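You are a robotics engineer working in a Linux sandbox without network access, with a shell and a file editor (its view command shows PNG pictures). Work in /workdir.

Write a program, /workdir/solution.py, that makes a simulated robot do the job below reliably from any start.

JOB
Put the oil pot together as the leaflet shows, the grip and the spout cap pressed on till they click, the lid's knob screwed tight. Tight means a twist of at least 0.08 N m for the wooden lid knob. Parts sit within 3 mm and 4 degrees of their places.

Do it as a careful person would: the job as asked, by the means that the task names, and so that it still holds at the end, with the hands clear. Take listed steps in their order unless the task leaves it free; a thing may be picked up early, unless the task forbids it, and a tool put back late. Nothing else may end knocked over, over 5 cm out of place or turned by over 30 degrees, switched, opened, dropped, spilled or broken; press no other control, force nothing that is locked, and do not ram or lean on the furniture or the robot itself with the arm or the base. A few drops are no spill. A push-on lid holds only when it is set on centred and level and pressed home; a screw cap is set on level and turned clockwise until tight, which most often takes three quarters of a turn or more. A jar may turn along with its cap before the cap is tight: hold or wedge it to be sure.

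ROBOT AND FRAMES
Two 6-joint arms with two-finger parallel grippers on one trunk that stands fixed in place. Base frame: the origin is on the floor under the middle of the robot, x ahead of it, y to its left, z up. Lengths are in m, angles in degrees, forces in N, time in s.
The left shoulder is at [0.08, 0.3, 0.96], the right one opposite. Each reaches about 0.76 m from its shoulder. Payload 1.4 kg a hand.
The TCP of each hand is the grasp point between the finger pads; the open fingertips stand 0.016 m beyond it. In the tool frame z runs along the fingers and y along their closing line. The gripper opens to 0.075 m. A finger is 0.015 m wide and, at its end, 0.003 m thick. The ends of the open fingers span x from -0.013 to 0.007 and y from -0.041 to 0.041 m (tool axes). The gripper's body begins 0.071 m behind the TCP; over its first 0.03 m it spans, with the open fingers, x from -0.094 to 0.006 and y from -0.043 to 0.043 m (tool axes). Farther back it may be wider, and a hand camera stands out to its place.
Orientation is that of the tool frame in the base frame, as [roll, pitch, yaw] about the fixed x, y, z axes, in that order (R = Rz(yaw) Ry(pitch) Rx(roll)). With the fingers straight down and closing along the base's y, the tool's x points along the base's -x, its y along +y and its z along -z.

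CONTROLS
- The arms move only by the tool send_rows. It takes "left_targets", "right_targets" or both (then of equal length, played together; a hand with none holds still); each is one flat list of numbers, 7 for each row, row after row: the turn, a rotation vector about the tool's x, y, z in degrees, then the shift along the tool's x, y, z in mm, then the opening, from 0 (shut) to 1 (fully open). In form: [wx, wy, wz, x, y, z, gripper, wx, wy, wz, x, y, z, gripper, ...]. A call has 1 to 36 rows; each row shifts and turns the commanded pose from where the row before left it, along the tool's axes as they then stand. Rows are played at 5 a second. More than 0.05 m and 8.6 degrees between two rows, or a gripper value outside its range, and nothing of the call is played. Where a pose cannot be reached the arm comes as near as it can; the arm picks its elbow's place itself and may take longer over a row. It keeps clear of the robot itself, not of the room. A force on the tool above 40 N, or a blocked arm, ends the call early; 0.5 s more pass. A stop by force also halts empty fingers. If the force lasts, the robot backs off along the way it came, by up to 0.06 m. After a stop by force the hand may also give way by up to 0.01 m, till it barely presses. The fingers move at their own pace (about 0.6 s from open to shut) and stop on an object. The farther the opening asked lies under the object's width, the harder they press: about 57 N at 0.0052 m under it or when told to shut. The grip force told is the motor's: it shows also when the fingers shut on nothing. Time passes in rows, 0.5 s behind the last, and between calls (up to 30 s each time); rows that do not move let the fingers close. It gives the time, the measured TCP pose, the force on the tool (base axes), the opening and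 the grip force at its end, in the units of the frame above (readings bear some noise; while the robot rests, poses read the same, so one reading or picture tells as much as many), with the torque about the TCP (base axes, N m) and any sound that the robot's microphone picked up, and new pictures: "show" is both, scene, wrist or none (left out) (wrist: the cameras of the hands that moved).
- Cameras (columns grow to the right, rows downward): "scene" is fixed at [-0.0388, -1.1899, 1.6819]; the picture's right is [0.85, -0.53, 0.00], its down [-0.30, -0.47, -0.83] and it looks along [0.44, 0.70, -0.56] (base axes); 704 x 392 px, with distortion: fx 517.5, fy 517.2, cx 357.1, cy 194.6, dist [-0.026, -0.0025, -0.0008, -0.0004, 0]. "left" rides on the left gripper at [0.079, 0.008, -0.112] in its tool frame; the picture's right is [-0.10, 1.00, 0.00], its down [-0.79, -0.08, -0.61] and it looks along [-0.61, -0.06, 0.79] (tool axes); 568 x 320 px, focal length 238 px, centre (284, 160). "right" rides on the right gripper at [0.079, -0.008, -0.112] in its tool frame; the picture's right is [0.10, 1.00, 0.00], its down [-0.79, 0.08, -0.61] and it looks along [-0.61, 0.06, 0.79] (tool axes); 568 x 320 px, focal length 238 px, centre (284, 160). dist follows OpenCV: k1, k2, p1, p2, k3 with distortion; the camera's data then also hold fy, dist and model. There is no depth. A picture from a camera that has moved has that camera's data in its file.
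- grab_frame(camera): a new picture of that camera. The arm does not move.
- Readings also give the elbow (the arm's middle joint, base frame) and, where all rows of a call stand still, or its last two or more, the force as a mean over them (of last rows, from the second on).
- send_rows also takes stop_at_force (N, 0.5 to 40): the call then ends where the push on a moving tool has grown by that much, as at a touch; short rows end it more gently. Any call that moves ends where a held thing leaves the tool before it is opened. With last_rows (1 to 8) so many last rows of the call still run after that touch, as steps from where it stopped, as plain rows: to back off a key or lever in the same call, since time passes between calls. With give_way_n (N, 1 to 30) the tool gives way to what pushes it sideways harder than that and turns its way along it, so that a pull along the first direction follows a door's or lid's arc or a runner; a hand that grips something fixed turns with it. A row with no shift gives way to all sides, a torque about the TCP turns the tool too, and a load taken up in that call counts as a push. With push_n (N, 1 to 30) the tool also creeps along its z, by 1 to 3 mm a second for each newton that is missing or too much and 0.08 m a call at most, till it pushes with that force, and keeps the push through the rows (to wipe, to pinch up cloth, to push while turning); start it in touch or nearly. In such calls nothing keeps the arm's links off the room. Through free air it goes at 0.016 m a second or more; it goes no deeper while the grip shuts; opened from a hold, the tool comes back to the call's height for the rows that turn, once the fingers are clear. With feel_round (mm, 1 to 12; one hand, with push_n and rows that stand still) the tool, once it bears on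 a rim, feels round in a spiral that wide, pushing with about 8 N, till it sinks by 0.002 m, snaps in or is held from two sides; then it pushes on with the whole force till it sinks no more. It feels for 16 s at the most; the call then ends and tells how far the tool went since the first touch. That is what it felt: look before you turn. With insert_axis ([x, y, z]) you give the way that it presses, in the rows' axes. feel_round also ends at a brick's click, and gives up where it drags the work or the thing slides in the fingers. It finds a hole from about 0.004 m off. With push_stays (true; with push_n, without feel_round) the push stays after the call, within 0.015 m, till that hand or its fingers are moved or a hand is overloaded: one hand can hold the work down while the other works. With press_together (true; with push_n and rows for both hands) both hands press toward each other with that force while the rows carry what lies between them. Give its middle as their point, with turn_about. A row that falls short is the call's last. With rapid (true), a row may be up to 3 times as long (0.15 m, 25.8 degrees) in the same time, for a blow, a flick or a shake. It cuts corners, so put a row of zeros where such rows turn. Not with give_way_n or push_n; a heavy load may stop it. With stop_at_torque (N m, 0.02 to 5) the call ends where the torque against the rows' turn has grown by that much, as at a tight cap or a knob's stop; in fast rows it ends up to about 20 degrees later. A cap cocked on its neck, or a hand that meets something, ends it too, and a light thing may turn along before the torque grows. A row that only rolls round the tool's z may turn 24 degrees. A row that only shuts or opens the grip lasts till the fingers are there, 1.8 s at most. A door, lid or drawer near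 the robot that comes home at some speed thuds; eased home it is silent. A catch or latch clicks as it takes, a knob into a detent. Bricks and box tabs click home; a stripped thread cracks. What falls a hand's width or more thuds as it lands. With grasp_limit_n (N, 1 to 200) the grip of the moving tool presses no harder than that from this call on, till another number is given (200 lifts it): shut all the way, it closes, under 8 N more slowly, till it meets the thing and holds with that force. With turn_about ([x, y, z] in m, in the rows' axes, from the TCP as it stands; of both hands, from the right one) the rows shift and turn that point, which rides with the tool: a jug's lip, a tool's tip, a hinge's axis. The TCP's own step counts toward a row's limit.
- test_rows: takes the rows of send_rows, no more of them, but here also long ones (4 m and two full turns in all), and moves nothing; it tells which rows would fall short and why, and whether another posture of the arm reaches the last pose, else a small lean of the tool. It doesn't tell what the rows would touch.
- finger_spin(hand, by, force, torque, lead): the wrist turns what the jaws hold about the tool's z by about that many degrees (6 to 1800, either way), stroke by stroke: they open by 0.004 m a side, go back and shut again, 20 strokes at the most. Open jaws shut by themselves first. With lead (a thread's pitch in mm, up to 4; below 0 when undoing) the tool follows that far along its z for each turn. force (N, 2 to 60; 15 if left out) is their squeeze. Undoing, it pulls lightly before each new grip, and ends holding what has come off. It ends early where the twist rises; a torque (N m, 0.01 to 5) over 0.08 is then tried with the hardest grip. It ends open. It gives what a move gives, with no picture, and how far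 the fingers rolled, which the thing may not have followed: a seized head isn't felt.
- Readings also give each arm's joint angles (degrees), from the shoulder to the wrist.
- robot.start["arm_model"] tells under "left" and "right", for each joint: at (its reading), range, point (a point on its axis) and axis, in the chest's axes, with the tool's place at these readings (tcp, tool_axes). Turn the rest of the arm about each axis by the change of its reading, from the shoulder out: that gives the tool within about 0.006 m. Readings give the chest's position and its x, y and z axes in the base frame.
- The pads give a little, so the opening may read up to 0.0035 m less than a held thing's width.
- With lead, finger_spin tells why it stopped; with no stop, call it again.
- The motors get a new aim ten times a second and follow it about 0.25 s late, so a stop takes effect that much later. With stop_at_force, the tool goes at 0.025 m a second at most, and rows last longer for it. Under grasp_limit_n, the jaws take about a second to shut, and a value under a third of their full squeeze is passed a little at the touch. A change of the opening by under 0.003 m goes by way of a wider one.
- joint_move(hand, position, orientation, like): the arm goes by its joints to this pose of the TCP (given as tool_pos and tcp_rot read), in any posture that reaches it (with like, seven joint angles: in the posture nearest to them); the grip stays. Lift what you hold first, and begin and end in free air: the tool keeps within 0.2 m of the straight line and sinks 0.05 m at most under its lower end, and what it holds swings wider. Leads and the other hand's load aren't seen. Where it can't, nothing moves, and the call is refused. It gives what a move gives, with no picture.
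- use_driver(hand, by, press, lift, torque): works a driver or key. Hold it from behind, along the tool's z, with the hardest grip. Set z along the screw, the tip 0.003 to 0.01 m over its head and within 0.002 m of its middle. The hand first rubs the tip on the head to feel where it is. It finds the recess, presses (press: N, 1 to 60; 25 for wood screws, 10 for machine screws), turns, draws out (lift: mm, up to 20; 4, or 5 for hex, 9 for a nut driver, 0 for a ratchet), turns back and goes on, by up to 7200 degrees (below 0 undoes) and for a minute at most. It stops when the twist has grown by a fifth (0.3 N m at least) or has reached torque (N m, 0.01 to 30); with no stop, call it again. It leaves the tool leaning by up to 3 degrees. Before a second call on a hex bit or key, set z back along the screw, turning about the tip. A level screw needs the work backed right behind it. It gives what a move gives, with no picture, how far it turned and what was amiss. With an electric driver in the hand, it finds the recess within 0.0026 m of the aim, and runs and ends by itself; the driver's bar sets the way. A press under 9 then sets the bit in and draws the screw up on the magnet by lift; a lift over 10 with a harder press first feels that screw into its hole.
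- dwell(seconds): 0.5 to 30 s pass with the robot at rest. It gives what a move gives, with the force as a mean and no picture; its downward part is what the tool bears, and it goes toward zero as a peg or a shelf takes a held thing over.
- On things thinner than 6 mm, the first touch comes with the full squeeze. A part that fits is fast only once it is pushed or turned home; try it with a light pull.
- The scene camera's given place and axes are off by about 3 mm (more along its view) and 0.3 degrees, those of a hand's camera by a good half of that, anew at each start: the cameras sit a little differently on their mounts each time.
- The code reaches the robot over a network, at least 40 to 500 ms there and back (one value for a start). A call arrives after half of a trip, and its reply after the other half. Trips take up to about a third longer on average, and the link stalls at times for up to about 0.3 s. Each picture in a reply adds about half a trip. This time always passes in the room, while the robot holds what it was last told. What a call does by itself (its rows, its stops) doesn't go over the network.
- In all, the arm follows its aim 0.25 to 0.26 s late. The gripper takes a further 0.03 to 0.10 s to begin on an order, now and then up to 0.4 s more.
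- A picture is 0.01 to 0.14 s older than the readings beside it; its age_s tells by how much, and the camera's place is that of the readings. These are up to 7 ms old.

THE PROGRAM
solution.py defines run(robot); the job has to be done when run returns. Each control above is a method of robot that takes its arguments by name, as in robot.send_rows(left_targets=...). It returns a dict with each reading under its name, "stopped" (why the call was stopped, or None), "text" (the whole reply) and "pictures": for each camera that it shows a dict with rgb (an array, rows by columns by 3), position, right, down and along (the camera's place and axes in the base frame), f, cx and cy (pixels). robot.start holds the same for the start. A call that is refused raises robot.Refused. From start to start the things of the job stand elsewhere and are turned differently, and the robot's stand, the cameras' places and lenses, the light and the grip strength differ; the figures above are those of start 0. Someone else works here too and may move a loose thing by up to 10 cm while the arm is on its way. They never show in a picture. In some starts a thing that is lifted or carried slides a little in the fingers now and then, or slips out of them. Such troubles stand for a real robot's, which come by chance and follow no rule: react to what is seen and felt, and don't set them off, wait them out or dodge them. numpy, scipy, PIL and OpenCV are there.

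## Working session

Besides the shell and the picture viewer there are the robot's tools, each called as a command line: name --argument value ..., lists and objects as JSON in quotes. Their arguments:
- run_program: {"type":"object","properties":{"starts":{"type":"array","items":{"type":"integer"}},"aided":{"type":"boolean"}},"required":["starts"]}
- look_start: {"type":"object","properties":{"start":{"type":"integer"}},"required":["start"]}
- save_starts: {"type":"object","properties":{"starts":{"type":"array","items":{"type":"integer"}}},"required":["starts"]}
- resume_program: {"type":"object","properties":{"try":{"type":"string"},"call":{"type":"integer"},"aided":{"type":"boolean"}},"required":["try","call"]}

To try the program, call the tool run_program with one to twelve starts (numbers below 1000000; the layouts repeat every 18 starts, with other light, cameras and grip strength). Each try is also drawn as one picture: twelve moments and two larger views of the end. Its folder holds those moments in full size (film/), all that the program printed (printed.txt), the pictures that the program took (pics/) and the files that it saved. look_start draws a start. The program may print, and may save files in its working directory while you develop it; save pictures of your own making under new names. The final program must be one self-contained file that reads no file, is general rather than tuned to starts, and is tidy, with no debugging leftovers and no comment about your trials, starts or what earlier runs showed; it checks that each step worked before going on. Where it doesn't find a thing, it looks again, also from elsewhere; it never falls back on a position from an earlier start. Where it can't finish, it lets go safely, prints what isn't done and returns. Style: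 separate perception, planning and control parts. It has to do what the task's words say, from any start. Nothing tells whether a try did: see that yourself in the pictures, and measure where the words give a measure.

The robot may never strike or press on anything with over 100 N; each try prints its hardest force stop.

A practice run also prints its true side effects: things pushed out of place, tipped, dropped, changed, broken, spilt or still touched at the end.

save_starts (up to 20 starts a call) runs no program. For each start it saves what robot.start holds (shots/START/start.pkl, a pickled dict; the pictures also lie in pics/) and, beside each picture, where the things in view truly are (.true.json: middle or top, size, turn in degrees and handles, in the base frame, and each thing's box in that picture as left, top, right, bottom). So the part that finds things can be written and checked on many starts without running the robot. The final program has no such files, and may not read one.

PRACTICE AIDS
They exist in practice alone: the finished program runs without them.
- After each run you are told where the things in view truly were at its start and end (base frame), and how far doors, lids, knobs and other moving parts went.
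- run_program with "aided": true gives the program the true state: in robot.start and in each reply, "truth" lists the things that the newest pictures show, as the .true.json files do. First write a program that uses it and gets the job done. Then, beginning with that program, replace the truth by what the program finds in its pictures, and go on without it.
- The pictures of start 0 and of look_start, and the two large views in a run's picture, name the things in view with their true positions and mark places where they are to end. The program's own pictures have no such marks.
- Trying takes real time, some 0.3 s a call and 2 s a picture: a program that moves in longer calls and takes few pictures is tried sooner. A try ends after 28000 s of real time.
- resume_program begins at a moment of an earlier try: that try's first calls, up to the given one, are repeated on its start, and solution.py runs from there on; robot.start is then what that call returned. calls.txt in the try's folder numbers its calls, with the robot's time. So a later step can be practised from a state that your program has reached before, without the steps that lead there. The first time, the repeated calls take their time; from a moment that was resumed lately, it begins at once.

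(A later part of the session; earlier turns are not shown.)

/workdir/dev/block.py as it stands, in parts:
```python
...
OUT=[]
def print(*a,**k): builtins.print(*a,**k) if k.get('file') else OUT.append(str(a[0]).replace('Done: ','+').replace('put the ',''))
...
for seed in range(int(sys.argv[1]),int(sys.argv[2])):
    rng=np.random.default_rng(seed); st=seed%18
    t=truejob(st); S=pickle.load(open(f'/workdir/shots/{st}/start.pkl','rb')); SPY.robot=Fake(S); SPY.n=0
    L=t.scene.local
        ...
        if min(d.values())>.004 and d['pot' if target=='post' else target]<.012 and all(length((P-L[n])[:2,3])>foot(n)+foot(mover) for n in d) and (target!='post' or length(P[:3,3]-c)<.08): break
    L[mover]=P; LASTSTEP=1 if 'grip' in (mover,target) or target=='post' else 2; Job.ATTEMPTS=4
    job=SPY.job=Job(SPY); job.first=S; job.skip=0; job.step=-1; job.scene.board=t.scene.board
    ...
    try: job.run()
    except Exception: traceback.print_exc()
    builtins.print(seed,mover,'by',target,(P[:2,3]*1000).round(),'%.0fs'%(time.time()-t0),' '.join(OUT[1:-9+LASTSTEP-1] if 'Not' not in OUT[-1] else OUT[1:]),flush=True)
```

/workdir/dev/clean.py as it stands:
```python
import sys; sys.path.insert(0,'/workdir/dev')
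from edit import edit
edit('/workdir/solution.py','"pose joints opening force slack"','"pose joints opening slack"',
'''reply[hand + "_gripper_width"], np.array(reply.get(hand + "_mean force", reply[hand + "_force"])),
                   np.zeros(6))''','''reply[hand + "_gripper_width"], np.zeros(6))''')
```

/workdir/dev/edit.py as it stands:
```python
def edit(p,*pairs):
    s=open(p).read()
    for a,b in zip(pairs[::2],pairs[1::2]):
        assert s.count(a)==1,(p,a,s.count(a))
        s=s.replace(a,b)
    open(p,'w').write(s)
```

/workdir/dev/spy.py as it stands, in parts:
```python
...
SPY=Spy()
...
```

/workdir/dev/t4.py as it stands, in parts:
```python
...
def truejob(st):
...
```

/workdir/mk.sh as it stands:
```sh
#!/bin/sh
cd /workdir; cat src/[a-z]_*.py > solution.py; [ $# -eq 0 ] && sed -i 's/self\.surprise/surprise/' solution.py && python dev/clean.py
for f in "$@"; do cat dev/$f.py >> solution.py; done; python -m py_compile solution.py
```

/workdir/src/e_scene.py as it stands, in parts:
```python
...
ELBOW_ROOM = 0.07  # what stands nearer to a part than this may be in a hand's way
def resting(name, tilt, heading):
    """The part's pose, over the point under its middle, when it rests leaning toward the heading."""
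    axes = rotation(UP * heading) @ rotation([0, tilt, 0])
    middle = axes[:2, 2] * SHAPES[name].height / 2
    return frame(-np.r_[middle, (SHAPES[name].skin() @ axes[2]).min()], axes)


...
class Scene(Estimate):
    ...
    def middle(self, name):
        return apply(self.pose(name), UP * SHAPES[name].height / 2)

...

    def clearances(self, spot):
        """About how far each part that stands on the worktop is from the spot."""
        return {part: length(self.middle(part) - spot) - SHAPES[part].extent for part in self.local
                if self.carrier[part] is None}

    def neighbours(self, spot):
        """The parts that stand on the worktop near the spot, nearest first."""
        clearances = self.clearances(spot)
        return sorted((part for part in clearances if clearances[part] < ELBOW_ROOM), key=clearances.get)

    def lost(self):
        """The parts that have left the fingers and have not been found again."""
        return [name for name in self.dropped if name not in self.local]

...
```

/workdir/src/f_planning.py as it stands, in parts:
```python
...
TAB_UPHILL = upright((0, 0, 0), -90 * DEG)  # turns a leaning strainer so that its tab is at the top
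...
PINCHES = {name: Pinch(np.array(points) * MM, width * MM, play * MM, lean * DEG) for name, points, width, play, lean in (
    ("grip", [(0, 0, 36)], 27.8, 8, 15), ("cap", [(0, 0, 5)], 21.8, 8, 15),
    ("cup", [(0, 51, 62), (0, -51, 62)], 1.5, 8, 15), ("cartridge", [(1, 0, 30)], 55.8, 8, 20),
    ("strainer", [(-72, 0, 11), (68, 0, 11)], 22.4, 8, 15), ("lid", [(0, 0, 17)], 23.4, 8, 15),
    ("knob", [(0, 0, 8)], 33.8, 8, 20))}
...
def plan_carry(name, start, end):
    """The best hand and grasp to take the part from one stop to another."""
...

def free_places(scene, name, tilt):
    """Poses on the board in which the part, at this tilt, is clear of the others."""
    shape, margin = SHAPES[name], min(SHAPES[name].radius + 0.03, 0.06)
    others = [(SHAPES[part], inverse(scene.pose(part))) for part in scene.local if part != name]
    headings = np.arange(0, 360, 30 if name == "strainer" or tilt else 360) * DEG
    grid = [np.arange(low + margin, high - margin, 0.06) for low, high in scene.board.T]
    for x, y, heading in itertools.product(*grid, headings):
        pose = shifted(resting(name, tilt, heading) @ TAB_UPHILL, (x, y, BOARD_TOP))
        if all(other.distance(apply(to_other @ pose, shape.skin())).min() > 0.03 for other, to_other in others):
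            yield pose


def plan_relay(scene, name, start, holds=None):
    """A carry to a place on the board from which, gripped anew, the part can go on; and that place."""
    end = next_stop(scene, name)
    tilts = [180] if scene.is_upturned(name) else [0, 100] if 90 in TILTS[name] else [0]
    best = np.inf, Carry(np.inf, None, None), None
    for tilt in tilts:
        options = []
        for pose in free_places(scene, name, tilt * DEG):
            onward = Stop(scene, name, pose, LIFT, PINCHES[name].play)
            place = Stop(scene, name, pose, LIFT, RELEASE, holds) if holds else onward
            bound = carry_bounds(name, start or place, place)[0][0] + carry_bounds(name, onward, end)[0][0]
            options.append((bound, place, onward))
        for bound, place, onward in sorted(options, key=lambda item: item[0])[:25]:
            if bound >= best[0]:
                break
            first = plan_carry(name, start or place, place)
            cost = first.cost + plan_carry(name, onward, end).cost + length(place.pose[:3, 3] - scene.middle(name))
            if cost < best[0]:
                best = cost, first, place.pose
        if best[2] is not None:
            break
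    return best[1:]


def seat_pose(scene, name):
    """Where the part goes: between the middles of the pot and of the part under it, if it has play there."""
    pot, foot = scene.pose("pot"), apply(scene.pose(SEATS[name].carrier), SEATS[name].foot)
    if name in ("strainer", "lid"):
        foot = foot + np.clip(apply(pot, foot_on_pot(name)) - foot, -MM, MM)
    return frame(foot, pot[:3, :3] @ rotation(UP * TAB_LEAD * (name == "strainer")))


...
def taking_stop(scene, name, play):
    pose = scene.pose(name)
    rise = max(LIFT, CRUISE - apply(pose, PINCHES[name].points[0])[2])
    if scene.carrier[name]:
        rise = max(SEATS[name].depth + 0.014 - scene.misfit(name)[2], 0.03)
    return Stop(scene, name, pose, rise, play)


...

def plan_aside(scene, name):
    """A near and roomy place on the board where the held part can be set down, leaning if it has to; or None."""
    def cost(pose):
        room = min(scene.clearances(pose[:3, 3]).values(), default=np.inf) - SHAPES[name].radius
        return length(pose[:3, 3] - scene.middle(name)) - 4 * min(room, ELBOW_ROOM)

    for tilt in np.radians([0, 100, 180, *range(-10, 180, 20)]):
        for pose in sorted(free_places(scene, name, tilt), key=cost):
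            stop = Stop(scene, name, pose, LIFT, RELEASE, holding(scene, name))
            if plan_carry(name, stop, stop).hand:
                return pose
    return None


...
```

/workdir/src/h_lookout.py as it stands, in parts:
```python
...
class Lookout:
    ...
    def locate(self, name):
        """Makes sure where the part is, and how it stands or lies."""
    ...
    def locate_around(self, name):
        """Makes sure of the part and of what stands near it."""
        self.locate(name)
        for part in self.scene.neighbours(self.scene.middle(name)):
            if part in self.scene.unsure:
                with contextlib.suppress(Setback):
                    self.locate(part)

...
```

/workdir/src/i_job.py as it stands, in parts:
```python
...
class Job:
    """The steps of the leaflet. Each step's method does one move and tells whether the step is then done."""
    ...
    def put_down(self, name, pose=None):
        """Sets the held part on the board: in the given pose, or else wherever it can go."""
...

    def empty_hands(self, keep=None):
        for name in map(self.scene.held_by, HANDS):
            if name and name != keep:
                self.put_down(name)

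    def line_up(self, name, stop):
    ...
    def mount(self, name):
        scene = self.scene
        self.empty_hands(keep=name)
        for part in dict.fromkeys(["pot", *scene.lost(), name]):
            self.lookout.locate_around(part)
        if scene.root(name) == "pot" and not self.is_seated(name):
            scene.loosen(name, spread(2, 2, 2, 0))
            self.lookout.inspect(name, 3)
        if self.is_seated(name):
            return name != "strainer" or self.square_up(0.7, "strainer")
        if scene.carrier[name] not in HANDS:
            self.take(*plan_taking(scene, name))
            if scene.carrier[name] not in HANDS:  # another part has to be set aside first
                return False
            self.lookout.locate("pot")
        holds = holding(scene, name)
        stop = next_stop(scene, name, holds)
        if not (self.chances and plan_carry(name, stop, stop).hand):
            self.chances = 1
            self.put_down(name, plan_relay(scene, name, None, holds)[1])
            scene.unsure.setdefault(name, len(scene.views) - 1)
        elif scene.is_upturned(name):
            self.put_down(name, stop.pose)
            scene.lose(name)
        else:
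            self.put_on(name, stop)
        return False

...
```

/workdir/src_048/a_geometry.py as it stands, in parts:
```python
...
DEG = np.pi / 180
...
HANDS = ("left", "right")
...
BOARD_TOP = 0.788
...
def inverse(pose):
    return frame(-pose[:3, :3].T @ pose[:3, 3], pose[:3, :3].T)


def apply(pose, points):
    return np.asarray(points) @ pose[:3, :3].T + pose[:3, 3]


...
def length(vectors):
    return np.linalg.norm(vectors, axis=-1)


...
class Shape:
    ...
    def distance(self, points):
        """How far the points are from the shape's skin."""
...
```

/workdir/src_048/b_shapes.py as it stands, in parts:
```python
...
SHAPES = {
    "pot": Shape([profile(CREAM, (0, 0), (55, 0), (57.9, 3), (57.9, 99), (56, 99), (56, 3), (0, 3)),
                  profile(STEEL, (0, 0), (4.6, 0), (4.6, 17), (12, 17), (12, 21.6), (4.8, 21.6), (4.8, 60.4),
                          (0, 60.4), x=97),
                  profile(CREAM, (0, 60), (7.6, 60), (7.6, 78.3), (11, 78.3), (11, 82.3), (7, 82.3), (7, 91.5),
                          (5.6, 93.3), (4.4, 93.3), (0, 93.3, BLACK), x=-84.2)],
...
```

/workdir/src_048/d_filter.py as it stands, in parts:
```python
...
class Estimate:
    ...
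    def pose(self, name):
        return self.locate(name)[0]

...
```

```bash
cd /workdir; grep -v "settle\|fingers\|  sink\|TEXT" runs/049_start293/trace.txt | sed -n '/step 2/,/step 4/p' | cut -c1-200; cat /tmp/block.txt
```

```text
[55 130s 171r] CHECKPOINT step 2
[55 130s 171r]   lie cap False 0 False err[-0.2 -2.5 -0. ] tilt 0.0/0
[56 135s 175r]   travel right [ 285.4 -382.2  999.1] q [-20.  -3. 102.  73.  89.   0.] err [-4.7  2.7  0.2  0.2  0.3  0.1]
[57 139s 179r]   travel left [336.7 134.7 858.1] q [ 32.   2. 133.  16.  92.   1.] err [ 1.6  0.1  0.2  0.  -0.2  0.1]
[58 140s 181r]   search 16 strainer False [(0.52, [448.0, -317.0], 0), (0.51, [441.0, -338.0], 0)] err[ 0.6 -2.5  0.2] tilt 0.2/0 yaw -0.0
[58 140s 181r] look 16 left pot+.68/32/.9/.3/1 cup+.81/145/.8/.5/5 cart+.89/68/1.0/1.0/0 stra-.39/14/.7/.5/-1 cap+1.00/62/1.0/1.0/2 lid+1.00/63/.0/.0/1
[58 140s 181r]   lie cap True 1 [77.2 65.1] err[-0.2 -2.2  0. ] tilt 0.0/0
[59 145s 186r]   travel left [342.6 134.4 920.1] q [ 32.   8. 109.  49.  82. -40.] err [ 0.9 -1.6  1.2 -0.2  0.3 -0.5]
[60 146s 188r] look 17 left pot+1.00/76/1.0/.3/1 cup+.93/163/1.0/1.0/2 cap+.93/42/.9/1.0/0
[62 150s 193r] look 18 left pot+1.00/29/1.0/.1/1 cup+.92/146/.9/.9/4 cap+1.00/59/1.0/1.0/0
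[68 158s 201r] LIFT cap [31.   0.  93.3] wanted 31
[70 162s 207r] look 19 left pot+.97/31/1.0/.5/2 cup+.99/154/1.0/1.0/5 cap+.91/30/1.0/1.0/2
[70 162s 207r] took cap left lean 15 err[ 0.9 -3.2 -1.9] tilt 0.1/0
[71 166s 212r]   travel left [440.   34.7 925.5] q [36. 38. 65. 59. 91. -1.] err [-1.5 -2.6 -1.9  0.3  0.4 -0.1]
[72 167s 214r] look 20 left pot+.89/171/1.0/.9/2 cup+1.00/99/1.0/.1/2 cart+.99/93/1.0/.9/1 stra+.88/57/1.0/.7/0 grip+1.00/21/1.0/.2/1 knob+.78/21/1.0/1.0/0 cap+.94/31/1.0/1.0/2
[73 175s 224r]   travel right [320.3 -28.5 963.6] q [ 52.  -8. 130.   9. 109.  17.] err [-2.   3.6  2.7  0.4 -0.4 -0.3]
[74 176s 226r] look 21 right pot+.92/156/1.0/.5/1 cup+.88/145/1.0/1.0/2 grip+.96/25/1.0/.2/0 cap+.95/19/1.0/.3/4 lid+.60/69/1.0/1.0/4
[77 180s 231r] look 22 left pot+.91/173/1.0/.9/1 cup+.99/108/1.0/.1/1 cart+.99/97/1.0/.7/1 stra+.86/49/1.0/.7/0 grip+.80/16/1.0/.1/1 knob+.97/28/.9/1.0/0 cap+1.00/33/1.0/1.0/1
[78 181s 235r] look 23 right pot+.95/160/1.0/.5/0 cup+.82/136/1.0/1.0/1 grip+.96/25/1.0/.2/0 cap+.95/19/1.0/.2/1 lid+.63/72/1.0/1.0/2
[79 182s 237r] lined cap err[ 0.1 -2.3  0.8] tilt 0.3/0 pot err[-0.2 -2.4  0.1] tilt 0.0/0 yaw -0.5 ['left', 'right']
[90 193s 255r]   press -0.0,-0.8,4.7 L11 F5 | -0.6,-1.7,3.8 L15 F7 | -0.2,-0.6,3.4 L19 F4 | -1.0,-2.0,3.2 L23 F4 | -1.4,-1.9,2.3 L27 F10
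[95 199s 265r] look 24 left pot+.85/159/.9/.9/1 cup+1.00/99/1.0/.1/1 cart+.98/93/1.0/.9/2 stra+.86/57/1.0/.7/0 grip+.95/21/1.0/.2/0 knob+.85/23/1.0/1.0/0 cap+1.00/57/1.0/1.0/1
[96 201s 267r] look 25 right pot+.94/154/1.0/.5/0 cup+.86/142/1.0/1.0/1 grip+.96/26/1.0/.2/0 cap+1.00/16/1.0/1.0/0 lid+.59/67/1.0/1.0/1
[96 201s 267r] PUT cap pot [0.446, -0.057, 0.838] -89.0
[96 201s 267r]    SITS cap [ 0.1 -0.2 -0.3  0.4 -0.5 -0. ] TRUE[ 0.2  0.6 -0.3] t0
[96 201s 267r] CHECKPOINT step 3
[97 209s 274r]   travel right [ 285.4 -382.2  999.1] q [-20.  -3. 103.  73.  89.   1.] err [-3.6  2.1  1.3  0.1  0.1  0.3]
[98 213s 278r]   travel left [458.8 194.1 920.2] q [ 16.  17. 100.  36.  93.   2.] err [-0.1  1.9  1.8  0.1 -0.4  0.6]
[99 214s 280r] look 26 left pot+.84/113/.9/.5/1 cup+.96/150/1.0/1.0/7 cap+1.00/25/1.0/1.0/0
[101 217s 283r] look 27 left pot+.90/110/1.0/.3/1 cup+.87/154/1.0/1.0/3 cap+1.00/26/1.0/1.0/0
[109 227s 294r] LIFT cup [ 0.  0. 33.] wanted -72
[111 230s 298r] look 28 left pot+.79/78/.9/.5/3 cup+.80/161/1.0/1.0/6 cap+.95/18/1.0/.9/1
[111 230s 298r] took cup left lean 25 err[-0.2 -2.2  0.2] tilt 2.1/2
[112 236s 305r]   travel left [457.1  -2.9 982.4] q [ 40.  39.  52.  63. 102.  19.] err [ 1.5 -3.5  4.4 -0.7 -0.6 -0.2]
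[113 237s 307r] look 29 left pot+.92/67/.7/.2/2 cup+.78/166/1.0/1.0/0 stra+.99/76/1.0/.8/1 grip?.78/7/.0/.0/-1 knob+1.00/22/1.0/.3/0 cap+1.00/37/1.0/.7/1
[114 243s 314r]   travel right [ 367.6 -102.4  956.3] q [ 31. -12. 136.   3.  87.   0.] err [-1.8  1.5  2.1  0.  -0.5  0.2]
[115 244s 316r] look 30 right pot+.87/121/.9/.5/1 cup+.92/156/1.0/1.0/4 grip+1.00/37/1.0/.3/1 cap+1.00/15/1.0/.8/0 lid+.56/59/.9/1.0/1
[120 250s 326r] look 31 left pot+.87/69/.7/.2/1 cup+.75/159/1.0/1.0/1 stra+.97/58/1.0/.8/0 knob+1.00/22/1.0/.3/0 cap+1.00/39/1.0/.7/1
[121 251s 328r] look 32 right pot+.85/116/.9/.5/0 cup+.89/156/1.0/1.0/1 grip+1.00/37/1.0/.3/0 cap+1.00/14/1.0/.8/0 lid+.56/59/1.0/1.0/0
[123 253s 332r] lined cup err[-0.5 -2.1 -0.2] tilt 0.3/0 pot err[-0.5 -2.5  0.1] tilt 0.1/0 yaw -0.5 ['left', 'right']
[140 271s 358r] look 33 left pot+1.00/24/.0/.0/0 cup+.95/145/1.0/.9/1 stra+.86/76/1.0/1.0/1 grip+.94/31/1.0/.2/0 knob+1.00/20/1.0/.3/0 cap+1.00/43/1.0/.8/0
[141 273s 360r] look 34 right pot?.23/18/1.0/.3/-1 cup+.95/161/1.0/.5/17 grip+1.00/37/1.0/.3/7 cap?1.00/8/1.0/.5/-1 lid+.56/59/1.0/1.0/1
[141 273s 360r] PUT cup pot [0.446, -0.057, 0.838] -89.0
[141 273s 360r]    SITS cup [ 0.1 -1.  -0.1  0.6  0.3  0. ] TRUE[ 1.  -0.9 -0. ] t0
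[141 273s 360r] CHECKPOINT step 4
0 cap by pot [ 446. -158.] 7s +grip on. +cap on.
1 cap by cup [455. 204.] 244s +grip on. Setback: neither hand can get at the cap. Setback: neither hand can get at the cap. Setback: neither hand can get at the cap. Setback: neither hand can get at the cap. Not done: cap on; cup on; cartridge on; strainer on; lid on; knob on; screw the knob tight; set the strainer and the lid straight.
2 strainer by cap [372. 145.] 5s +grip on. +cap on.
3 pot by cap [476.  -0.] 5s +grip on. +cap on.
4 grip by pot [439. -61.] 2s +grip on.
5 grip by pot [ 480. -144.] 2s +grip on.
6 cap by cup [522. 114.] 41s +grip on. DOWN cup [ 487. -220.] t0 +cap on.
7 cap by pot [426.  68.] 26s +grip on. DOWN cap [401. -69.] t0 +cap on.
8 grip by pot [ 471. -230.] 1s +grip on.
9 cup by post [335. -80.] 1s +grip on.
Traceback (most recent call last):
  File "/workdir/dev/block.py", line 9, in <module>
    L=t.scene.local
      ^^^^^^^
AttributeError: 'NoneType' object has no attribute 'scene'
```

```bash
cd /workdir && export OMP_NUM_THREADS=1 && cat > dev/places.py <<'E'
exec(open('/workdir/dev/t4.py').read().split("if __name__")[0])
def tj(l):
    for st in sorted(int(s) for s in os.listdir('/workdir/shots')):
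        if st%18==l:
            t=truejob(st)
            if t: return st,t
    return None,None
if __name__=='__main__':
  for l in range(18):
    st,t=tj(l)
    if t is None: print(l,None); continue
    sc=t.scene; out=[]
    for n in ('cup','strainer','lid','cartridge'):
        P=list(free_places(sc,n,0)); far=[p for p in P if length(p[:3,3]-sc.pose(n)[:3,3])>0.07]
        out.append('%s %d/%d'%(n,len(P),len(far)))
    print(l,st,(sc.board[1]-sc.board[0]).round(2),out)
E
python dev/places.py
```

```text
0 0 [0.22 0.8 ] ['cup 4/3', 'strainer 10/0', 'lid 2/1', 'cartridge 3/3']
1 1 [0.22 0.8 ] ['cup 4/3', 'strainer 17/8', 'lid 2/1', 'cartridge 4/2']
2 2 [0.22 0.8 ] ['cup 2/1', 'strainer 34/23', 'lid 1/1', 'cartridge 3/2']
3 3 [0.22 0.8 ] ['cup 3/2', 'strainer 20/8', 'lid 5/4', 'cartridge 4/4']
4 4 [0.22 0.8 ] ['cup 4/3', 'strainer 27/27', 'lid 4/4', 'cartridge 4/4']
5 5 [0.22 0.8 ] ['cup 0/0', 'strainer 0/0', 'lid 2/1', 'cartridge 0/0']
6 6 [0.22 0.8 ] ['cup 1/1', 'strainer 10/10', 'lid 2/1', 'cartridge 4/4']
7 7 [0.22 0.8 ] ['cup 5/4', 'strainer 6/6', 'lid 3/3', 'cartridge 3/3']
8 8 [0.22 0.8 ] ['cup 4/3', 'strainer 0/0', 'lid 2/2', 'cartridge 1/1']
9 9 [0.22 0.8 ] ['cup 4/3', 'strainer 41/21', 'lid 3/2', 'cartridge 4/4']
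10 28 [0.22 0.8 ] ['cup 5/3', 'strainer 17/7', 'lid 1/1', 'cartridge 4/4']
11 11 [0.22 0.8 ] ['cup 5/4', 'strainer 19/19', 'lid 3/3', 'cartridge 4/4']
12 12 [0.22 0.8 ] ['cup 0/0', 'strainer 42/19', 'lid 0/0', 'cartridge 1/1']
13 31 [0.22 0.8 ] ['cup 4/2', 'strainer 0/0', 'lid 1/1', 'cartridge 3/2']
14 14 [0.22 0.8 ] ['cup 0/0', 'strainer 17/10', 'lid 2/1', 'cartridge 3/2']
15 15 [0.22 0.8 ] ['cup 2/1', 'strainer 0/0', 'lid 1/0', 'cartridge 3/2']
16 16 [0.22 0.8 ] ['cup 4/2', 'strainer 40/19', 'lid 2/1', 'cartridge 3/2']
17 17 [0.22 0.8 ] ['cup 1/1', 'strainer 33/12', 'lid 2/1', 'cartridge 4/4']
```

```bash
cd /workdir && export OMP_NUM_THREADS=1 && python - <<'E'
import sys; sys.path.insert(0,'dev')
from edit import edit
s=open('src/f_planning.py').read()
a=s.index('def free_places'); b=s.index('def plan_relay')
s=s[:a]+'''def free_places(scene, name, tilt):
    """Poses spread over the board in which the part, at this tilt, is clear of the others; narrowly if room is scarce."""
    skin, margin = SHAPES[name].skin(), min(SHAPES[name].radius + 0.03, 0.06)
    others = [(SHAPES[part], inverse(scene.pose(part))) for part in scene.local if part != name]
    grid = [np.arange(low + margin, high - margin, 0.02) for low, high in scene.board.T]

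    def crowding(pose):
        return max([0] + [1 - other.distance(apply(to_other @ pose, skin)).min() / 0.03 for other, to_other in others])

    for heading in np.arange(0, 360, 30 if name == "strainer" or tilt else 360) * DEG:
        way, places = resting(name, tilt, heading) @ TAB_UPHILL, []
        for pose in sorted((shifted(way, spot) for spot in itertools.product(*grid, [BOARD_TOP])), key=crowding):
            if all(length((pose - place)[:3, 3]) > 0.058 for place in places) and crowding(pose) <= 0.5 * (len(places) < 3):
                places.append(pose)
        yield from places


'''+s[b:]
a=s.index('def plan_aside'); b=s.index('    for tilt in np.radians([0, 100, 180')
s=s[:a]+'''def plan_aside(scene, name, wanted=None):
    """The nearest place out of the wanted part's way where the held one can be set down, leaning if need be; or None."""
    busy = [scene.pose(wanted), seat_pose(scene, wanted)] if wanted else []

    def cost(pose):
        overlaps = [max(SHAPES[name].extent + ELBOW_ROOM - length((pose - other)[:2, 3]), 0) for other in busy]
        return length(pose[:3, 3] - scene.middle(name)) + 20 * sum(overlaps)

'''+s[b:]
open('src/f_planning.py','w').write(s)
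edit('src/e_scene.py','''    def clearances(self, spot):
        """About how far each part that stands on the worktop is from the spot."""
        return {part: length(self.middle(part) - spot) - SHAPES[part].extent for part in self.local
                if self.carrier[part] is None}

''','')
edit('src/e_scene.py','''        clearances = self.clearances(spot)
        return sorted((part for part in clearances if clearances[part] < ELBOW_ROOM), key=clearances.get)
''','''        gaps = {part: length(self.middle(part) - spot) - SHAPES[part].extent for part in self.local}
        return sorted((part for part in gaps if self.carrier[part] is None and gaps[part] < ELBOW_ROOM), key=gaps.get)
''')
edit('src/i_job.py','''    def empty_hands(self, keep=None):
        for name in map(self.scene.held_by, HANDS):
            if name and name != keep:
                self.put_down(name)
''','''    def empty_hands(self, wanted=None):
        """Sets aside whatever is held other than the wanted part."""
        for name in map(self.scene.held_by, HANDS):
            if name and name != wanted:
                self.put_down(name, plan_aside(self.scene, name, wanted))
''')
edit('src/i_job.py','''        self.empty_hands(keep=name)
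        for part in dict.fromkeys(["pot", *scene.lost(), name]):
            self.lookout.locate_around(part)
''','''        for part in dict.fromkeys(["pot", *scene.lost(), name]):
            self.lookout.locate_around(part)
        self.empty_hands(name)
''')
edit('dev/block.py',"st=seed%18\n    t=truejob(st);","st=seed%18; st+=18*(st in(10,13))\n    t=truejob(st);")
edit('dev/block.py',"Job.ATTEMPTS=4","Job.ATTEMPTS=5; Job.recover=lambda s:1/0")
edit('dev/block.py',"except Exception: traceback.print_exc()","except ZeroDivisionError: OUT.append('Not')\n    except Exception: traceback.print_exc()")
E
awk 'length>125{print FILENAME": "FNR}' src/*.py; time python dev/places.py; (timeout 500 python dev/block.py 0 20 > /tmp/block.txt 2>&1 &) ; timeout 330 python dev/block.py 20 40 > /tmp/block2.txt 2>&1; cat /tmp/block.txt /tmp/block2.txt
```

```text
0 0 [0.22 0.8 ] ['cup 5/3', 'strainer 36/16', 'lid 3/3', 'cartridge 5/4']
1 1 [0.22 0.8 ] ['cup 4/2', 'strainer 35/22', 'lid 3/3', 'cartridge 6/4']
2 2 [0.22 0.8 ] ['cup 4/1', 'strainer 43/24', 'lid 2/2', 'cartridge 5/4']
3 3 [0.22 0.8 ] ['cup 6/4', 'strainer 52/19', 'lid 5/4', 'cartridge 9/8']
4 4 [0.22 0.8 ] ['cup 5/3', 'strainer 36/35', 'lid 4/4', 'cartridge 6/5']
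5 5 [0.22 0.8 ] ['cup 3/2', 'strainer 27/13', 'lid 3/2', 'cartridge 3/2']
6 6 [0.22 0.8 ] ['cup 5/3', 'strainer 43/29', 'lid 4/2', 'cartridge 6/5']
7 7 [0.22 0.8 ] ['cup 6/5', 'strainer 36/25', 'lid 3/3', 'cartridge 8/7']
8 8 [0.22 0.8 ] ['cup 5/3', 'strainer 28/16', 'lid 3/3', 'cartridge 4/4']
9 9 [0.22 0.8 ] ['cup 5/3', 'strainer 44/21', 'lid 3/2', 'cartridge 8/7']
10 28 [0.22 0.8 ] ['cup 6/4', 'strainer 37/22', 'lid 3/3', 'cartridge 5/5']
11 11 [0.22 0.8 ] ['cup 6/4', 'strainer 44/24', 'lid 3/3', 'cartridge 6/6']
12 12 [0.22 0.8 ] ['cup 3/1', 'strainer 52/18', 'lid 3/3', 'cartridge 5/4']
13 31 [0.22 0.8 ] ['cup 5/3', 'strainer 35/15', 'lid 3/3', 'cartridge 4/3']
14 14 [0.22 0.8 ] ['cup 3/2', 'strainer 35/23', 'lid 3/2', 'cartridge 3/2']
15 15 [0.22 0.8 ] ['cup 3/1', 'strainer 32/11', 'lid 3/1', 'cartridge 4/3']
16 16 [0.22 0.8 ] ['cup 5/3', 'strainer 57/34', 'lid 3/2', 'cartridge 6/5']
17 17 [0.22 0.8 ] ['cup 5/3', 'strainer 62/34', 'lid 3/2', 'cartridge 7/7']
0 cap by pot [ 446. -158.] 6s +grip on. +cap on.
1 cap by cup [455. 204.] 90s +grip on. DOWN cup [476. 294.] t0 +cap on.
2 strainer by cap [372. 145.] 6s +grip on. +cap on.
3 pot by cap [476.  -0.] 6s +grip on. +cap on.
4 grip by pot [439. -61.] 3s +grip on.
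5 grip by pot [ 480. -144.] 2s +grip on.
6 cap by cup [522. 114.] 79s +grip on. DOWN cup [470. 190.] t0 DOWN cap [451.  91.] t0 +cap on.
7 cap by pot [426.  68.] 31s +grip on. DOWN cap [401. -49.] t0 +cap on.
8 grip by pot [ 471. -230.] 2s +grip on.
9 cup by post [335. -80.] 2s +grip on.
10 grip by pot [ 566. -153.] 1s +grip on.
11 cup by grip [482. 124.] 1s +grip on.
12 cap by pot [435. -59.] 4s +grip on. +cap on.
13 pot by cap [517.  -0.] 4s +grip on. +cap on.
14 cup by grip [495. 216.] 1s +grip on.
15 grip by pot [420. -92.] 1s +grip on.
16 cap by cup [429. 202.] 65s +grip on. DOWN cup [420. -53.] t0 +cap on.
17 grip by pot [ 512. -138.] 3s +grip on.
18 lid by cap [ 405. -276.] 3s +grip on. +cap on.
19 cap by pot [426. -13.] 4s +grip on. +cap on.
20 lid by cap [371. 234.] 5s +grip on. +cap on.
21 strainer by cap [392.  80.] 7s +grip on. +cap on.
22 grip by pot [ 428. -201.] 3s +grip on.
23 cup by cap [388. 163.] 94s +grip on. DOWN cup [466. 230.] t0 +cap on.
24 strainer by cap [ 509. -220.] 3s +grip on. +cap on.
25 cap by cup [509. 187.] 68s +grip on. DOWN cup [480. 330.] t0 +cap on.
26 pot by cap [ 395. -497.] 5s +grip on. +cap on.
27 cup by cap [295. -20.] 115s +grip on. DOWN cup [318. 214.] t0 +cap on.
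real	0m57.425s
user	0m57.057s
sys	0m0.095s
```

```bash
cd /workdir && cat > dev/force.py <<'E'
LASTSTEP=3; Job.ATTEMPTS=16
_pt=plan_taking; FORCE=['cup','strainer','lid']; FROM={}
def plan_taking(scene,name):
    if name=='cap' and FORCE:
        part=FORCE.pop(0); SPY.job.lookout.locate(part); FROM[part]=scene.pose(part); stop=taking_stop(scene,part,PINCHES[part].play); return part,stop,plan_carry(part,stop,stop)
    return _pt(scene,name)
_fp=free_places
def free_places(scene,name,tilt):
    P=list(_fp(scene,name,tilt)); return [p for p in P if name not in FROM or length((p-FROM[name])[:2,3])>0.07] or P
E
./mk.sh spy short force
```

```text
(no output)
```

run_program --starts '[293,286,290]' --aided true

```text
start 293: the program ran to its end; ended at 434 s after 241 calls; force stops 0; side effects: none; picture: runs/050_start293/film.png
truly, at the start (base frame, m): oil pot middle [0.446, -0.057, 0.838], turned -89.0 degrees; filter cup middle [0.453, 0.145, 0.827], turned -89.0 degrees; charcoal cartridge middle [0.322, -0.242, 0.809], turned 46.0 degrees; mesh strainer middle [0.445, -0.254, 0.8], turned -178.0 degrees; oil pot lid middle [0.36, 0.309, 0.805], turned 26.0 degrees; wooden lid knob middle [0.429, -0.385, 0.801], turned 19.0 degrees; wooden grip middle [0.312, -0.11, 0.821], turned -82.0 degrees; spout cap middle [0.344, 0.133, 0.797], turned -113.0 degrees; green prep board middle [0.416, -0.051, 0.784], turned -89.0 degrees; white bowl with a dark rim middle [0.63, 0.2, 0.81], turned -90.0 degrees; right knob of the stove middle [0.575, 0.55, 0.832], turned to 0.0 degrees (shut 0.0, open 160.0); chilli middle [0.595, -0.35, 0.813], turned -96.0 degrees; oil pot leaflet middle [0.665, -0.055, 0.9], turned -90.0 degrees
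truly, at the end (base frame, m): oil pot middle [0.446, -0.057, 0.838], turned -89.0 degrees; filter cup middle [0.445, -0.05, 0.871], turned -97.0 degrees; charcoal cartridge middle [0.322, -0.242, 0.809], turned 46.0 degrees; mesh strainer middle [0.351, 0.051, 0.8], turned -90.0 degrees; oil pot lid middle [0.467, 0.113, 0.805], turned 1.0 degrees; wooden lid knob middle [0.429, -0.385, 0.801], turned 19.0 degrees; wooden grip middle [0.447, -0.147, 0.843], turned -99.0 degrees; spout cap middle [0.445, 0.034, 0.879], turned -89.0 degrees; green prep board middle [0.416, -0.051, 0.784], turned -89.0 degrees; oil pot leaflet middle [0.665, -0.055, 0.9], turned -90.0 degrees; white bowl with a dark rim middle [0.63, 0.2, 0.81], turned -90.0 degrees; chip of garlic middle [0.651, 0.177, 0.794], turned -155.0 degrees; chip of garlic middle [0.631, 0.201, 0.797], turned 122.0 degrees; piece of spring onion middle [0.644, 0.191, 0.792], turned 138.0 degrees; chip of garlic middle [0.645, 0.207, 0.797], turned 15.0 degrees; chip of garlic middle [0.633, 0.217, 0.794], turned 134.0 degrees
truly, parts that move: right knob of the stove turns from 0 (shut) to 160 (open) degrees: 0 at the start, 0 to 0 on the way, 0 at the end; top drawer slides from 0 (shut) to 475 (open) mm: 0 at the start, 0 to 0 on the way, 0 at the end; second drawer slides from 0 (shut) to 475 (open) mm: 0 at the start, 0 to 0 on the way, 0 at the end; third drawer slides from 0 (shut) to 475 (open) mm: 0 at the start, 0 to 0 on the way, 0 at the end

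start 286: the program ran to its end; ended at 410 s after 244 calls; force stops 0; side effects: none; picture: runs/050_start286/film.png
truly, at the start (base frame, m): oil pot middle [0.541, 0.034, 0.838], turned -85.0 degrees; filter cup middle [0.397, 0.166, 0.827], turned -4.0 degrees; charcoal cartridge middle [0.368, -0.319, 0.809], turned 173.0 degrees; mesh strainer middle [0.498, -0.217, 0.8], turned -90.0 degrees; oil pot lid middle [0.427, 0.322, 0.805], turned -90.0 degrees; wooden lid knob middle [0.374, -0.24, 0.801], turned 79.0 degrees; wooden grip middle [0.522, 0.326, 0.821], turned 48.0 degrees; spout cap middle [0.374, -0.031, 0.797], turned 176.0 degrees; chilli middle [0.645, -0.3, 0.813], turned -96.0 degrees; chilli middle [0.685, -0.3, 0.812], turned -82.0 degrees; green prep board middle [0.47, -0.013, 0.784], turned -90.0 degrees; garlic bulb middle [0.75, -0.25, 0.828], turned -90.0 degrees; wooden board middle [0.75, -0.295, 0.791], turned 0.0 degrees; oil pot leaflet middle [0.715, -0.005, 0.9], turned -90.0 degrees; dry goods cupboard door middle [0.369, -0.246, 0.448], turned to 0.0 degrees (shut 0.0, open 108.0); ginger root middle [0.84, -0.295, 0.816], turned -70.0 degrees
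truly, at the end (base frame, m): oil pot middle [0.541, 0.034, 0.838], turned -85.0 degrees; filter cup middle [0.541, 0.039, 0.871], turned 4.0 degrees; charcoal cartridge middle [0.368, -0.319, 0.809], turned 173.0 degrees; mesh strainer middle [0.471, -0.154, 0.8], turned -60.0 degrees; oil pot lid middle [0.421, 0.108, 0.805], turned -168.0 degrees; wooden lid knob middle [0.374, -0.24, 0.801], turned 79.0 degrees; wooden grip middle [0.549, -0.056, 0.843], turned 48.0 degrees; spout cap middle [0.533, 0.124, 0.879], turned -155.0 degrees; green prep board middle [0.47, -0.013, 0.784], turned -90.0 degrees; oil pot leaflet middle [0.715, -0.005, 0.9], turned -90.0 degrees; white bowl with a dark rim middle [0.68, 0.25, 0.81], turned -90.0 degrees; chip of garlic middle [0.68, 0.251, 0.797], turned 122.0 degrees; chip of garlic middle [0.701, 0.228, 0.794], turned -155.0 degrees; chip of garlic middle [0.695, 0.257, 0.797], turned 15.0 degrees; chip of garlic middle [0.682, 0.267, 0.794], turned 134.0 degrees; chip of garlic middle [0.705, 0.247, 0.793], turned -62.0 degrees
truly, parts that move: dry goods cupboard door turns from 0 (shut) to 108 (open) degrees: 0 at the start, 0 to 0 on the way, 0 at the end; right knob of the stove turns from 0 (shut) to 160 (open) degrees: 0 at the start, 0 to 0 on the way, 0 at the end; top drawer slides from 0 (shut) to 475 (open) mm: 0 at the start, 0 to 0 on the way, 0 at the end; second drawer slides from 0 (shut) to 475 (open) mm: 0 at the start, 0 to 0 on the way, 0 at the end; third drawer slides from 0 (shut) to 475 (open) mm: 0 at the start, 0 to 0 on the way, 0 at the end

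start 290: the program ran to its end; ended at 527 s after 251 calls; force stops 0; side effects: none; picture: runs/050_start290/film.png
truly, at the start (base frame, m): oil pot middle [0.434, -0.001, 0.838], turned -19.0 degrees; filter cup middle [0.46, 0.195, 0.827], turned -90.0 degrees; charcoal cartridge middle [0.447, -0.331, 0.809], turned -90.0 degrees; mesh strainer middle [0.447, -0.205, 0.8], turned -90.0 degrees; oil pot lid middle [0.367, 0.41, 0.804], turned 23.0 degrees; wooden lid knob middle [0.33, -0.391, 0.801], turned 49.0 degrees; wooden grip middle [0.479, 0.332, 0.821], turned -121.0 degrees; spout cap middle [0.322, 0.182, 0.797], turned -132.0 degrees; chilli middle [0.595, -0.3, 0.813], turned -96.0 degrees; chilli middle [0.635, -0.3, 0.812], turned -82.0 degrees; garlic bulb middle [0.7, -0.25, 0.828], turned -90.0 degrees; wooden board middle [0.7, -0.295, 0.791], turned 0.0 degrees; green prep board middle [0.42, 0.0, 0.784], turned -90.0 degrees; oil pot leaflet middle [0.665, -0.005, 0.9], turned -90.0 degrees; dry goods cupboard door middle [0.319, -0.246, 0.448], turned to 0.0 degrees (shut 0.0, open 108.0)
truly, at the end (base frame, m): oil pot middle [0.434, -0.001, 0.838], turned -19.0 degrees; filter cup middle [0.428, 0.001, 0.871], turned -92.0 degrees; charcoal cartridge middle [0.447, -0.331, 0.809], turned -90.0 degrees; mesh strainer middle [0.38, -0.211, 0.8], turned 31.0 degrees; oil pot lid middle [0.452, 0.14, 0.805], turned -61.0 degrees; wooden lid knob middle [0.33, -0.391, 0.801], turned 49.0 degrees; wooden grip middle [0.519, -0.031, 0.843], turned -130.0 degrees; spout cap middle [0.348, 0.029, 0.879], turned -145.0 degrees; green prep board middle [0.42, 0.0, 0.784], turned -90.0 degrees; oil pot leaflet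 middle [0.665, -0.005, 0.9], turned -90.0 degrees; white bowl with a dark rim middle [0.63, 0.25, 0.81], turned -90.0 degrees; chip of garlic middle [0.63, 0.251, 0.797], turned 122.0 degrees; top drawer middle [0.521, 0.182, 0.672], slid to 0.0 (shut 0.0, open 0.475); chip of garlic middle [0.632, 0.267, 0.794], turned 134.0 degrees; chip of garlic middle [0.645, 0.257, 0.797], turned 15.0 degrees; chip of garlic middle [0.655, 0.247, 0.793], turned -62.0 degrees
truly, parts that move: dry goods cupboard door turns from 0 (shut) to 108 (open) degrees: 0 at the start, 0 to 0 on the way, 0 at the end; right knob of the stove turns from 0 (shut) to 160 (open) degrees: 0 at the start, 0 to 0 on the way, 0 at the end; top drawer slides from 0 (shut) to 475 (open) mm: 0 at the start, 0 to 0 on the way, 0 at the end; second drawer slides from 0 (shut) to 475 (open) mm: 0 at the start, 0 to 0 on the way, 0 at the end; third drawer slides from 0 (shut) to 475 (open) mm: 0 at the start, 0 to 0 on the way, 0 at the end
```

```bash
cd /workdir; grep -h "took\|PUTDOWN\|SETBACK\|PUT " runs/050_start*/trace.txt | cut -c1-140; tail -3 /tmp/block2.txt; cat src/g_arm.py
```

```text
[32 92s 118r] took grip left lean 50 err[-0.5 -0.  -0.9] tilt 1.4/2
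[63 134s 182r] PUT grip pot [0.541, 0.034, 0.838] -85.0
[81 174s 223r] took cup left lean 15 err[-1.6  1.4  0.3] tilt 0.9/1
[96 192s 246r] PUTDOWN cup [480.1 210.6 788.1] err[-1.   0.6  0.1] tilt 0.1/0
[110 217s 275r] took strainer right lean 16 err[-0.7 -0.4  0.4] tilt 2.1/2 yaw 0.6
[124 236s 302r] PUTDOWN strainer [ 481.3 -147.9  788. ] err[-1.4 -0.6  0.3] tilt 0.0/0 yaw -0.2
[140 262s 329r] took lid left lean 14 err[-0.6  0.9 -0. ] tilt 0.6/1
[155 283s 354r] PUTDOWN lid [420.1 109.6 788.2] err[-0.9  1.6  0.6] tilt 0.0/0
[169 306s 379r] took cap left lean 20 err[ 0.6 -0.9 -1. ] tilt 0.5/0
[195 341s 432r] PUT cap pot [0.541, 0.034, 0.838] -85.0
[213 371s 462r] took cup left lean 29 err[-1.4  1.   0.3] tilt 1.5/1
[243 409s 516r] PUT cup pot [0.541, 0.034, 0.838] -85.0
[31 104s 133r] took grip left lean 20 err[ 1.7 -1.2 -1.6] tilt 0.8/1
[46 136s 178r] PUTDOWN grip [354.7 -95.9 788. ] err[-2.3 -0.9 -0. ] tilt 0.0/0
[60 170s 215r] took grip right lean 35 err[-0.6 -1.3 -0.1] tilt 0.8/1
[87 215s 284r] PUT grip pot [0.434, -0.001, 0.838] -19.0
[104 251s 320r] took cup left lean 20 err[-0.7 -1.2  0.2] tilt 1.5/2
[113 266s 338r] PUTDOWN cup [428.7 280.1 787.9] err[-0.3 -0.9 -0.1] tilt 0.0/0
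[127 296s 369r] took strainer right lean 15 err[-1.9 -2.  -0.6] tilt 1.2/1 yaw -0.5
[138 319s 398r] PUTDOWN strainer [ 370.9 -200.6  788. ] err[-2.3 -1.2  0.3] tilt 0.0/0 yaw -0.4
[152 347s 426r] took lid left lean 15 err[ 0.5 -1.7 -1.1] tilt 9.6/10
[167 373s 456r] PUTDOWN lid [450.4 140.2 788.1] err[-1.6  0.2  0.5] tilt 0.0/0
[181 401s 487r] took cap left lean 15 err[ 0.3 -0.2 -1.3] tilt 0.6/1
[210 448s 559r] PUT cap pot [0.434, -0.001, 0.838] -19.0
[224 483s 590r] took cup left lean 20 err[-0.1 -0.9 -0.6] tilt 1.6/1
[250 526s 639r] PUT cup pot [0.434, -0.001, 0.838] -19.0
[29 94s 121r] took grip right lean 20 err[-0.  -2.5 -0.6] tilt 0.6/1
[60 137s 185r] PUT grip pot [0.446, -0.057, 0.838] -89.0
[78 171s 224r] took cup left lean 15 err[-1.  -2.1  0.4] tilt 2.1/2
[91 188s 247r] PUTDOWN cup [465.2 230.  788.1] err[-0.8 -2.   0.1] tilt 0.0/0
[105 215s 277r] took strainer right lean 5 err[-0.5 -2.6  0. ] tilt 0.4/1 yaw -0.0
[115 236s 306r] PUTDOWN strainer [364.1  49.  788. ] err[-0.4 -2.1  0.3] tilt 0.0/0 yaw 0.2
[130 266s 334r] took lid left lean 15 err[-0.8 -2.3  0.1] tilt 0.9/2
[148 290s 365r] PUTDOWN lid [466.4 111.1 788.3] err[-0.6 -1.9  0.7] tilt 0.1/0
[162 315s 392r] took cap left lean 20 err[ 1.4 -3.8 -2.1] tilt 0.4/0
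[194 360s 457r] PUT cap pot [0.446, -0.057, 0.838] -89.0
[209 389s 487r] took cup left lean 25 err[ 0.4 -2.2  0.1] tilt 2.1/2
[240 433s 553r] PUT cup pot [0.446, -0.057, 0.838] -89.0
25 cap by cup [509. 187.] 68s +grip on. DOWN cup [480. 330.] t0 +cap on.
26 pot by cap [ 395. -497.] 5s +grip on. +cap on.
27 cup by cap [295. -20.] 115s +grip on. DOWN cup [318. 214.] t0 +cap on.
# ======================================================================================
# Control: the arms
# ======================================================================================

class Setback(Exception):
    """A step went wrong in a way that a fresh attempt may mend."""


class Arm:
    """Moves one hand to true poses, allowing for the errors of its readings and its soft joints."""

    STIFFNESS = np.array([80, 80, 80, 10, 10, 10])  # N m for each radian that a joint lags
    TOUCH = 0.012  # the lag of a hand that has met something
    MOST_LAG, MOST_BEND = 0.088, 9 * DEG  # with more, the robot takes the arm to be blocked

    def __init__(self, robot, scene, hand):
        self.robot, self.scene, self.hand = robot, scene, hand
        self.aim = self.reading.pose
        self.opening = FULL_OPENING
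        self.reply, self.clicked = None, False

    @property
    def reading(self):
        return self.scene.readings[self.hand]

    @property
    def pose(self):
        return self.scene.pose(self.hand)

    @property
    def lag(self):
        """How far the hand is held off its aim; it presses the harder the farther that is."""
        return (self.reading.pose - self.aim)[:3, 3]

    def play(self, aims, rest=0, stride=0.03, swing=8 * DEG, **options):
        """Sends the commanded pose through the aims. Gives why it was stopped, or None."""
        rows, reached = [], []
        for aim in aims:
            start = reached[-1] if reached else self.aim
            step = pose_to_step(inverse(start) @ aim)
            count = int(max(length(step[:3]) / stride, length(step[3:]) / swing)) + 1
            reached += [start @ step_to_pose(step * (k + 1) / count) for k in range(count)]
        reached += [reached[-1] if reached else self.aim] * rest
        for before, after in zip([self.aim] + reached, reached):
            step = pose_to_step(inverse(before) @ after)
            rows.append([*step[3:] / DEG, *step[:3] / MM, self.opening / FULL_OPENING])
        for first in range(0, len(rows), 36):
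            targets = {self.hand + "_targets": np.ravel(rows[first:first + 36]).tolist()}
            self.reply = self.robot.send_rows(**targets, **options)
            self.scene.note(self.reply)
            self.clicked |= re.search("heard:.*(snap|click)", self.reply["text"]) is not None
            self.aim = reached[:first + 36][-1]
            if self.reply["stopped"] or "out of reach" in self.reply["text"]:
                self.aim = self.reading.pose
                return self.reply["stopped"] or f"the {self.hand} hand is at the end of its reach"
        return None

    def move(self, aims, **options):
        stopped = self.play(aims, **options)
        if stopped:
            raise Setback(stopped)

    def follow(self, path, rest=2, **options):
        self.move([self.scene.aim_for(self.hand, pose) for pose in path], rest=rest, **options)

    def picture(self):
        """A picture from the hand's camera, taken at rest."""
        for _ in range(4):
            before = self.reading.pose
            self.play([], rest=1, show="wrist")
            if length((self.reading.pose - before)[:3, 3]) < 1.2 * MM:
                break
        return self.reply["pictures"][self.hand]

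    def travel(self, goal, opening=None):
        """Goes to the pose by a clear route, with the fingers set to the opening on the way."""
        opening = self.opening if opening is None else min(opening, FULL_OPENING)
        path = Space(self.scene, self.hand).route(goal, max(opening, self.reading.opening))
        if path is None:
            raise Setback(f"the {self.hand} hand has no clear way")
        self.opening = opening
        self.follow(path, rest=3)
        if length(self.lag) > 0.012:
            self.aim = self.reading.pose
            self.follow([goal])

    def error(self, goal):
        """The shift and turn (base axes) that the hand lacks to the goal."""
        pose = self.pose
        return np.r_[(goal - pose)[:3, 3], rotation_vector(goal[:3, :3] @ pose[:3, :3].T)]

    def nudge(self, step, stride=0.008, **options):
        """Shifts and turns the aim so that the hand truly moves by this step (base axes)."""
        pose = self.pose
        goal = frame(pose[:3, 3] + step[:3], rotation(step[3:]) @ pose[:3, :3])
        change = inverse(self.scene.aim_for(self.hand, pose)) @ self.scene.aim_for(self.hand, goal)
        self.move([self.aim @ change], stride=stride, **options)

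    def rise(self, height):
        top = self.pose[2, 3] + height
        for _ in range(2):
            if top - self.pose[2, 3] > min(height / 2, 0.008):
                self.nudge(np.r_[UP * (top - self.pose[2, 3]), 0, 0, 0], rest=1)

    def settle(self, goal, level=0.8 * MM, height=1.5 * MM, attempts=8):
        """Corrects the aim till the hand truly rests at the goal."""
        for _ in range(attempts):
            error = self.error(goal)
            there = length(error[:2]) < level and abs(error[2]) < height and length(error[3:]) < 0.8 * DEG
            if there or length(self.lag * [1, 1, 0.5 if self.lag[2] < 0 else 1]) > 0.014:  # a free hand sags too
                return
            self.nudge(error * min(0.8, 0.006 / length(error[:3])))

    def sink(self, goal, near=0.8 * MM):
        """Feels its way straight down till it is so near the goal or bears on something. Gives the height left."""
        for _ in range(60):
            error = self.error(goal)
            left, bearing = -error[2], self.lag[2] > 0.006
            if self.lag[2] > self.TOUCH or left < near:
                break
            down = np.clip(left / 2, 3 * MM if bearing else min(left, 2 * MM), 6 * MM)
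            self.nudge(np.r_[0.6 * error[:2], 0, 0.5 * error[3:]] * (0.4 if bearing else 1) - np.r_[UP * down, 0, 0, 0])
        return -self.error(goal)[2]

    def pressing(self, reading, point, force):
        """The aim that makes a hand, which is read at this pose, bear on the point with the force (base axes)."""
        chain = self.scene.chains[self.hand]
        joints = chain.solve(reading)
        tool, twists, _ = chain.forward(joints)
        torques = twists.T @ np.r_[force, np.cross(point, force)]
        for share in np.linspace(1, 0.25, 16):  # the wrist gives up its share first
            lags = torques / self.STIFFNESS * [1, 1, 1, share, 1, 1]
            lag = length((chain.forward(joints + lags)[0] - tool)[:3, 3])
            if lag < self.MOST_LAG and abs(lags[3]) < self.MOST_BEND:
                break
        return chain.forward(joints + lags * min(1, self.MOST_LAG / lag))[0] @ inverse(tool) @ reading

    def press(self, point, force):
        self.move([self.pressing(self.reading.pose, point, -UP * force)], stride=0.01)

    def ease(self):
        """Stops pressing."""
        if self.lag[2] > 4.5 * MM or length(self.lag[:2]) > 4.5 * MM:
            self.press(self.pose[:3, 3], 0.5)

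    def twist(self, axis, angle, shift, force, pace, **options):
        """Turns the hand clockwise about an upright axis, pressing down and shifting it on the way.

        Tells whether the growing torque stopped it.
        """
        start, count = self.pose, int(angle / pace) + 1
        self.press(axis, force)
        path = [shifted(turned(start, axis, -angle * share), shift * share) for share in np.arange(1, count + 1) / count]
        aims = [self.pressing(self.scene.aim_for(self.hand, pose), axis, -UP * force) for pose in path]
        stopped = self.play(aims, **options)
        if stopped and "torque" not in stopped:
            raise Setback(stopped)
        self.ease()
        return bool(stopped)

    def set_fingers(self, opening, **options):
        self.opening = min(opening, FULL_OPENING)
        self.play([], rest=2, **options)

    def holds(self, name):
        width = PINCHES[name].width
        return self.opening == 0 and max(width - 5 * MM, 0.8 * MM) < self.reading.opening < width + 5 * MM

    def pinch(self, name):
        opening = self.opening
        self.set_fingers(0.0, grasp_limit_n=40)
        if not self.holds(name):
            self.set_fingers(opening)
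            self.scene.doubt(name)
            raise Setback(f"the fingers missed the {name}")

    def release(self, name, rise):
        """Stops pressing, opens the fingers a little and lifts them off the part."""
        with contextlib.suppress(Setback):
            self.ease()
        self.set_fingers(PINCHES[name].width + 2 * (RELEASE if name == "cartridge" else 0.005))
        self.rise(rise)

    def back_off(self):
        """Stops pressing and rises till the hand, and what it holds, are clear of things."""
        self.ease()
        space, height = Space(self.scene, self.hand, other_arm=False), 0.0
        while (height < 0.1 and space.gap(raised(self.pose, height), self.reading.opening) < 0.012
               and np.isfinite(space.strain(raised(self.pose, height + 0.005), DEG))):
            height += 0.005
        if height:
            self.rise(height)
```

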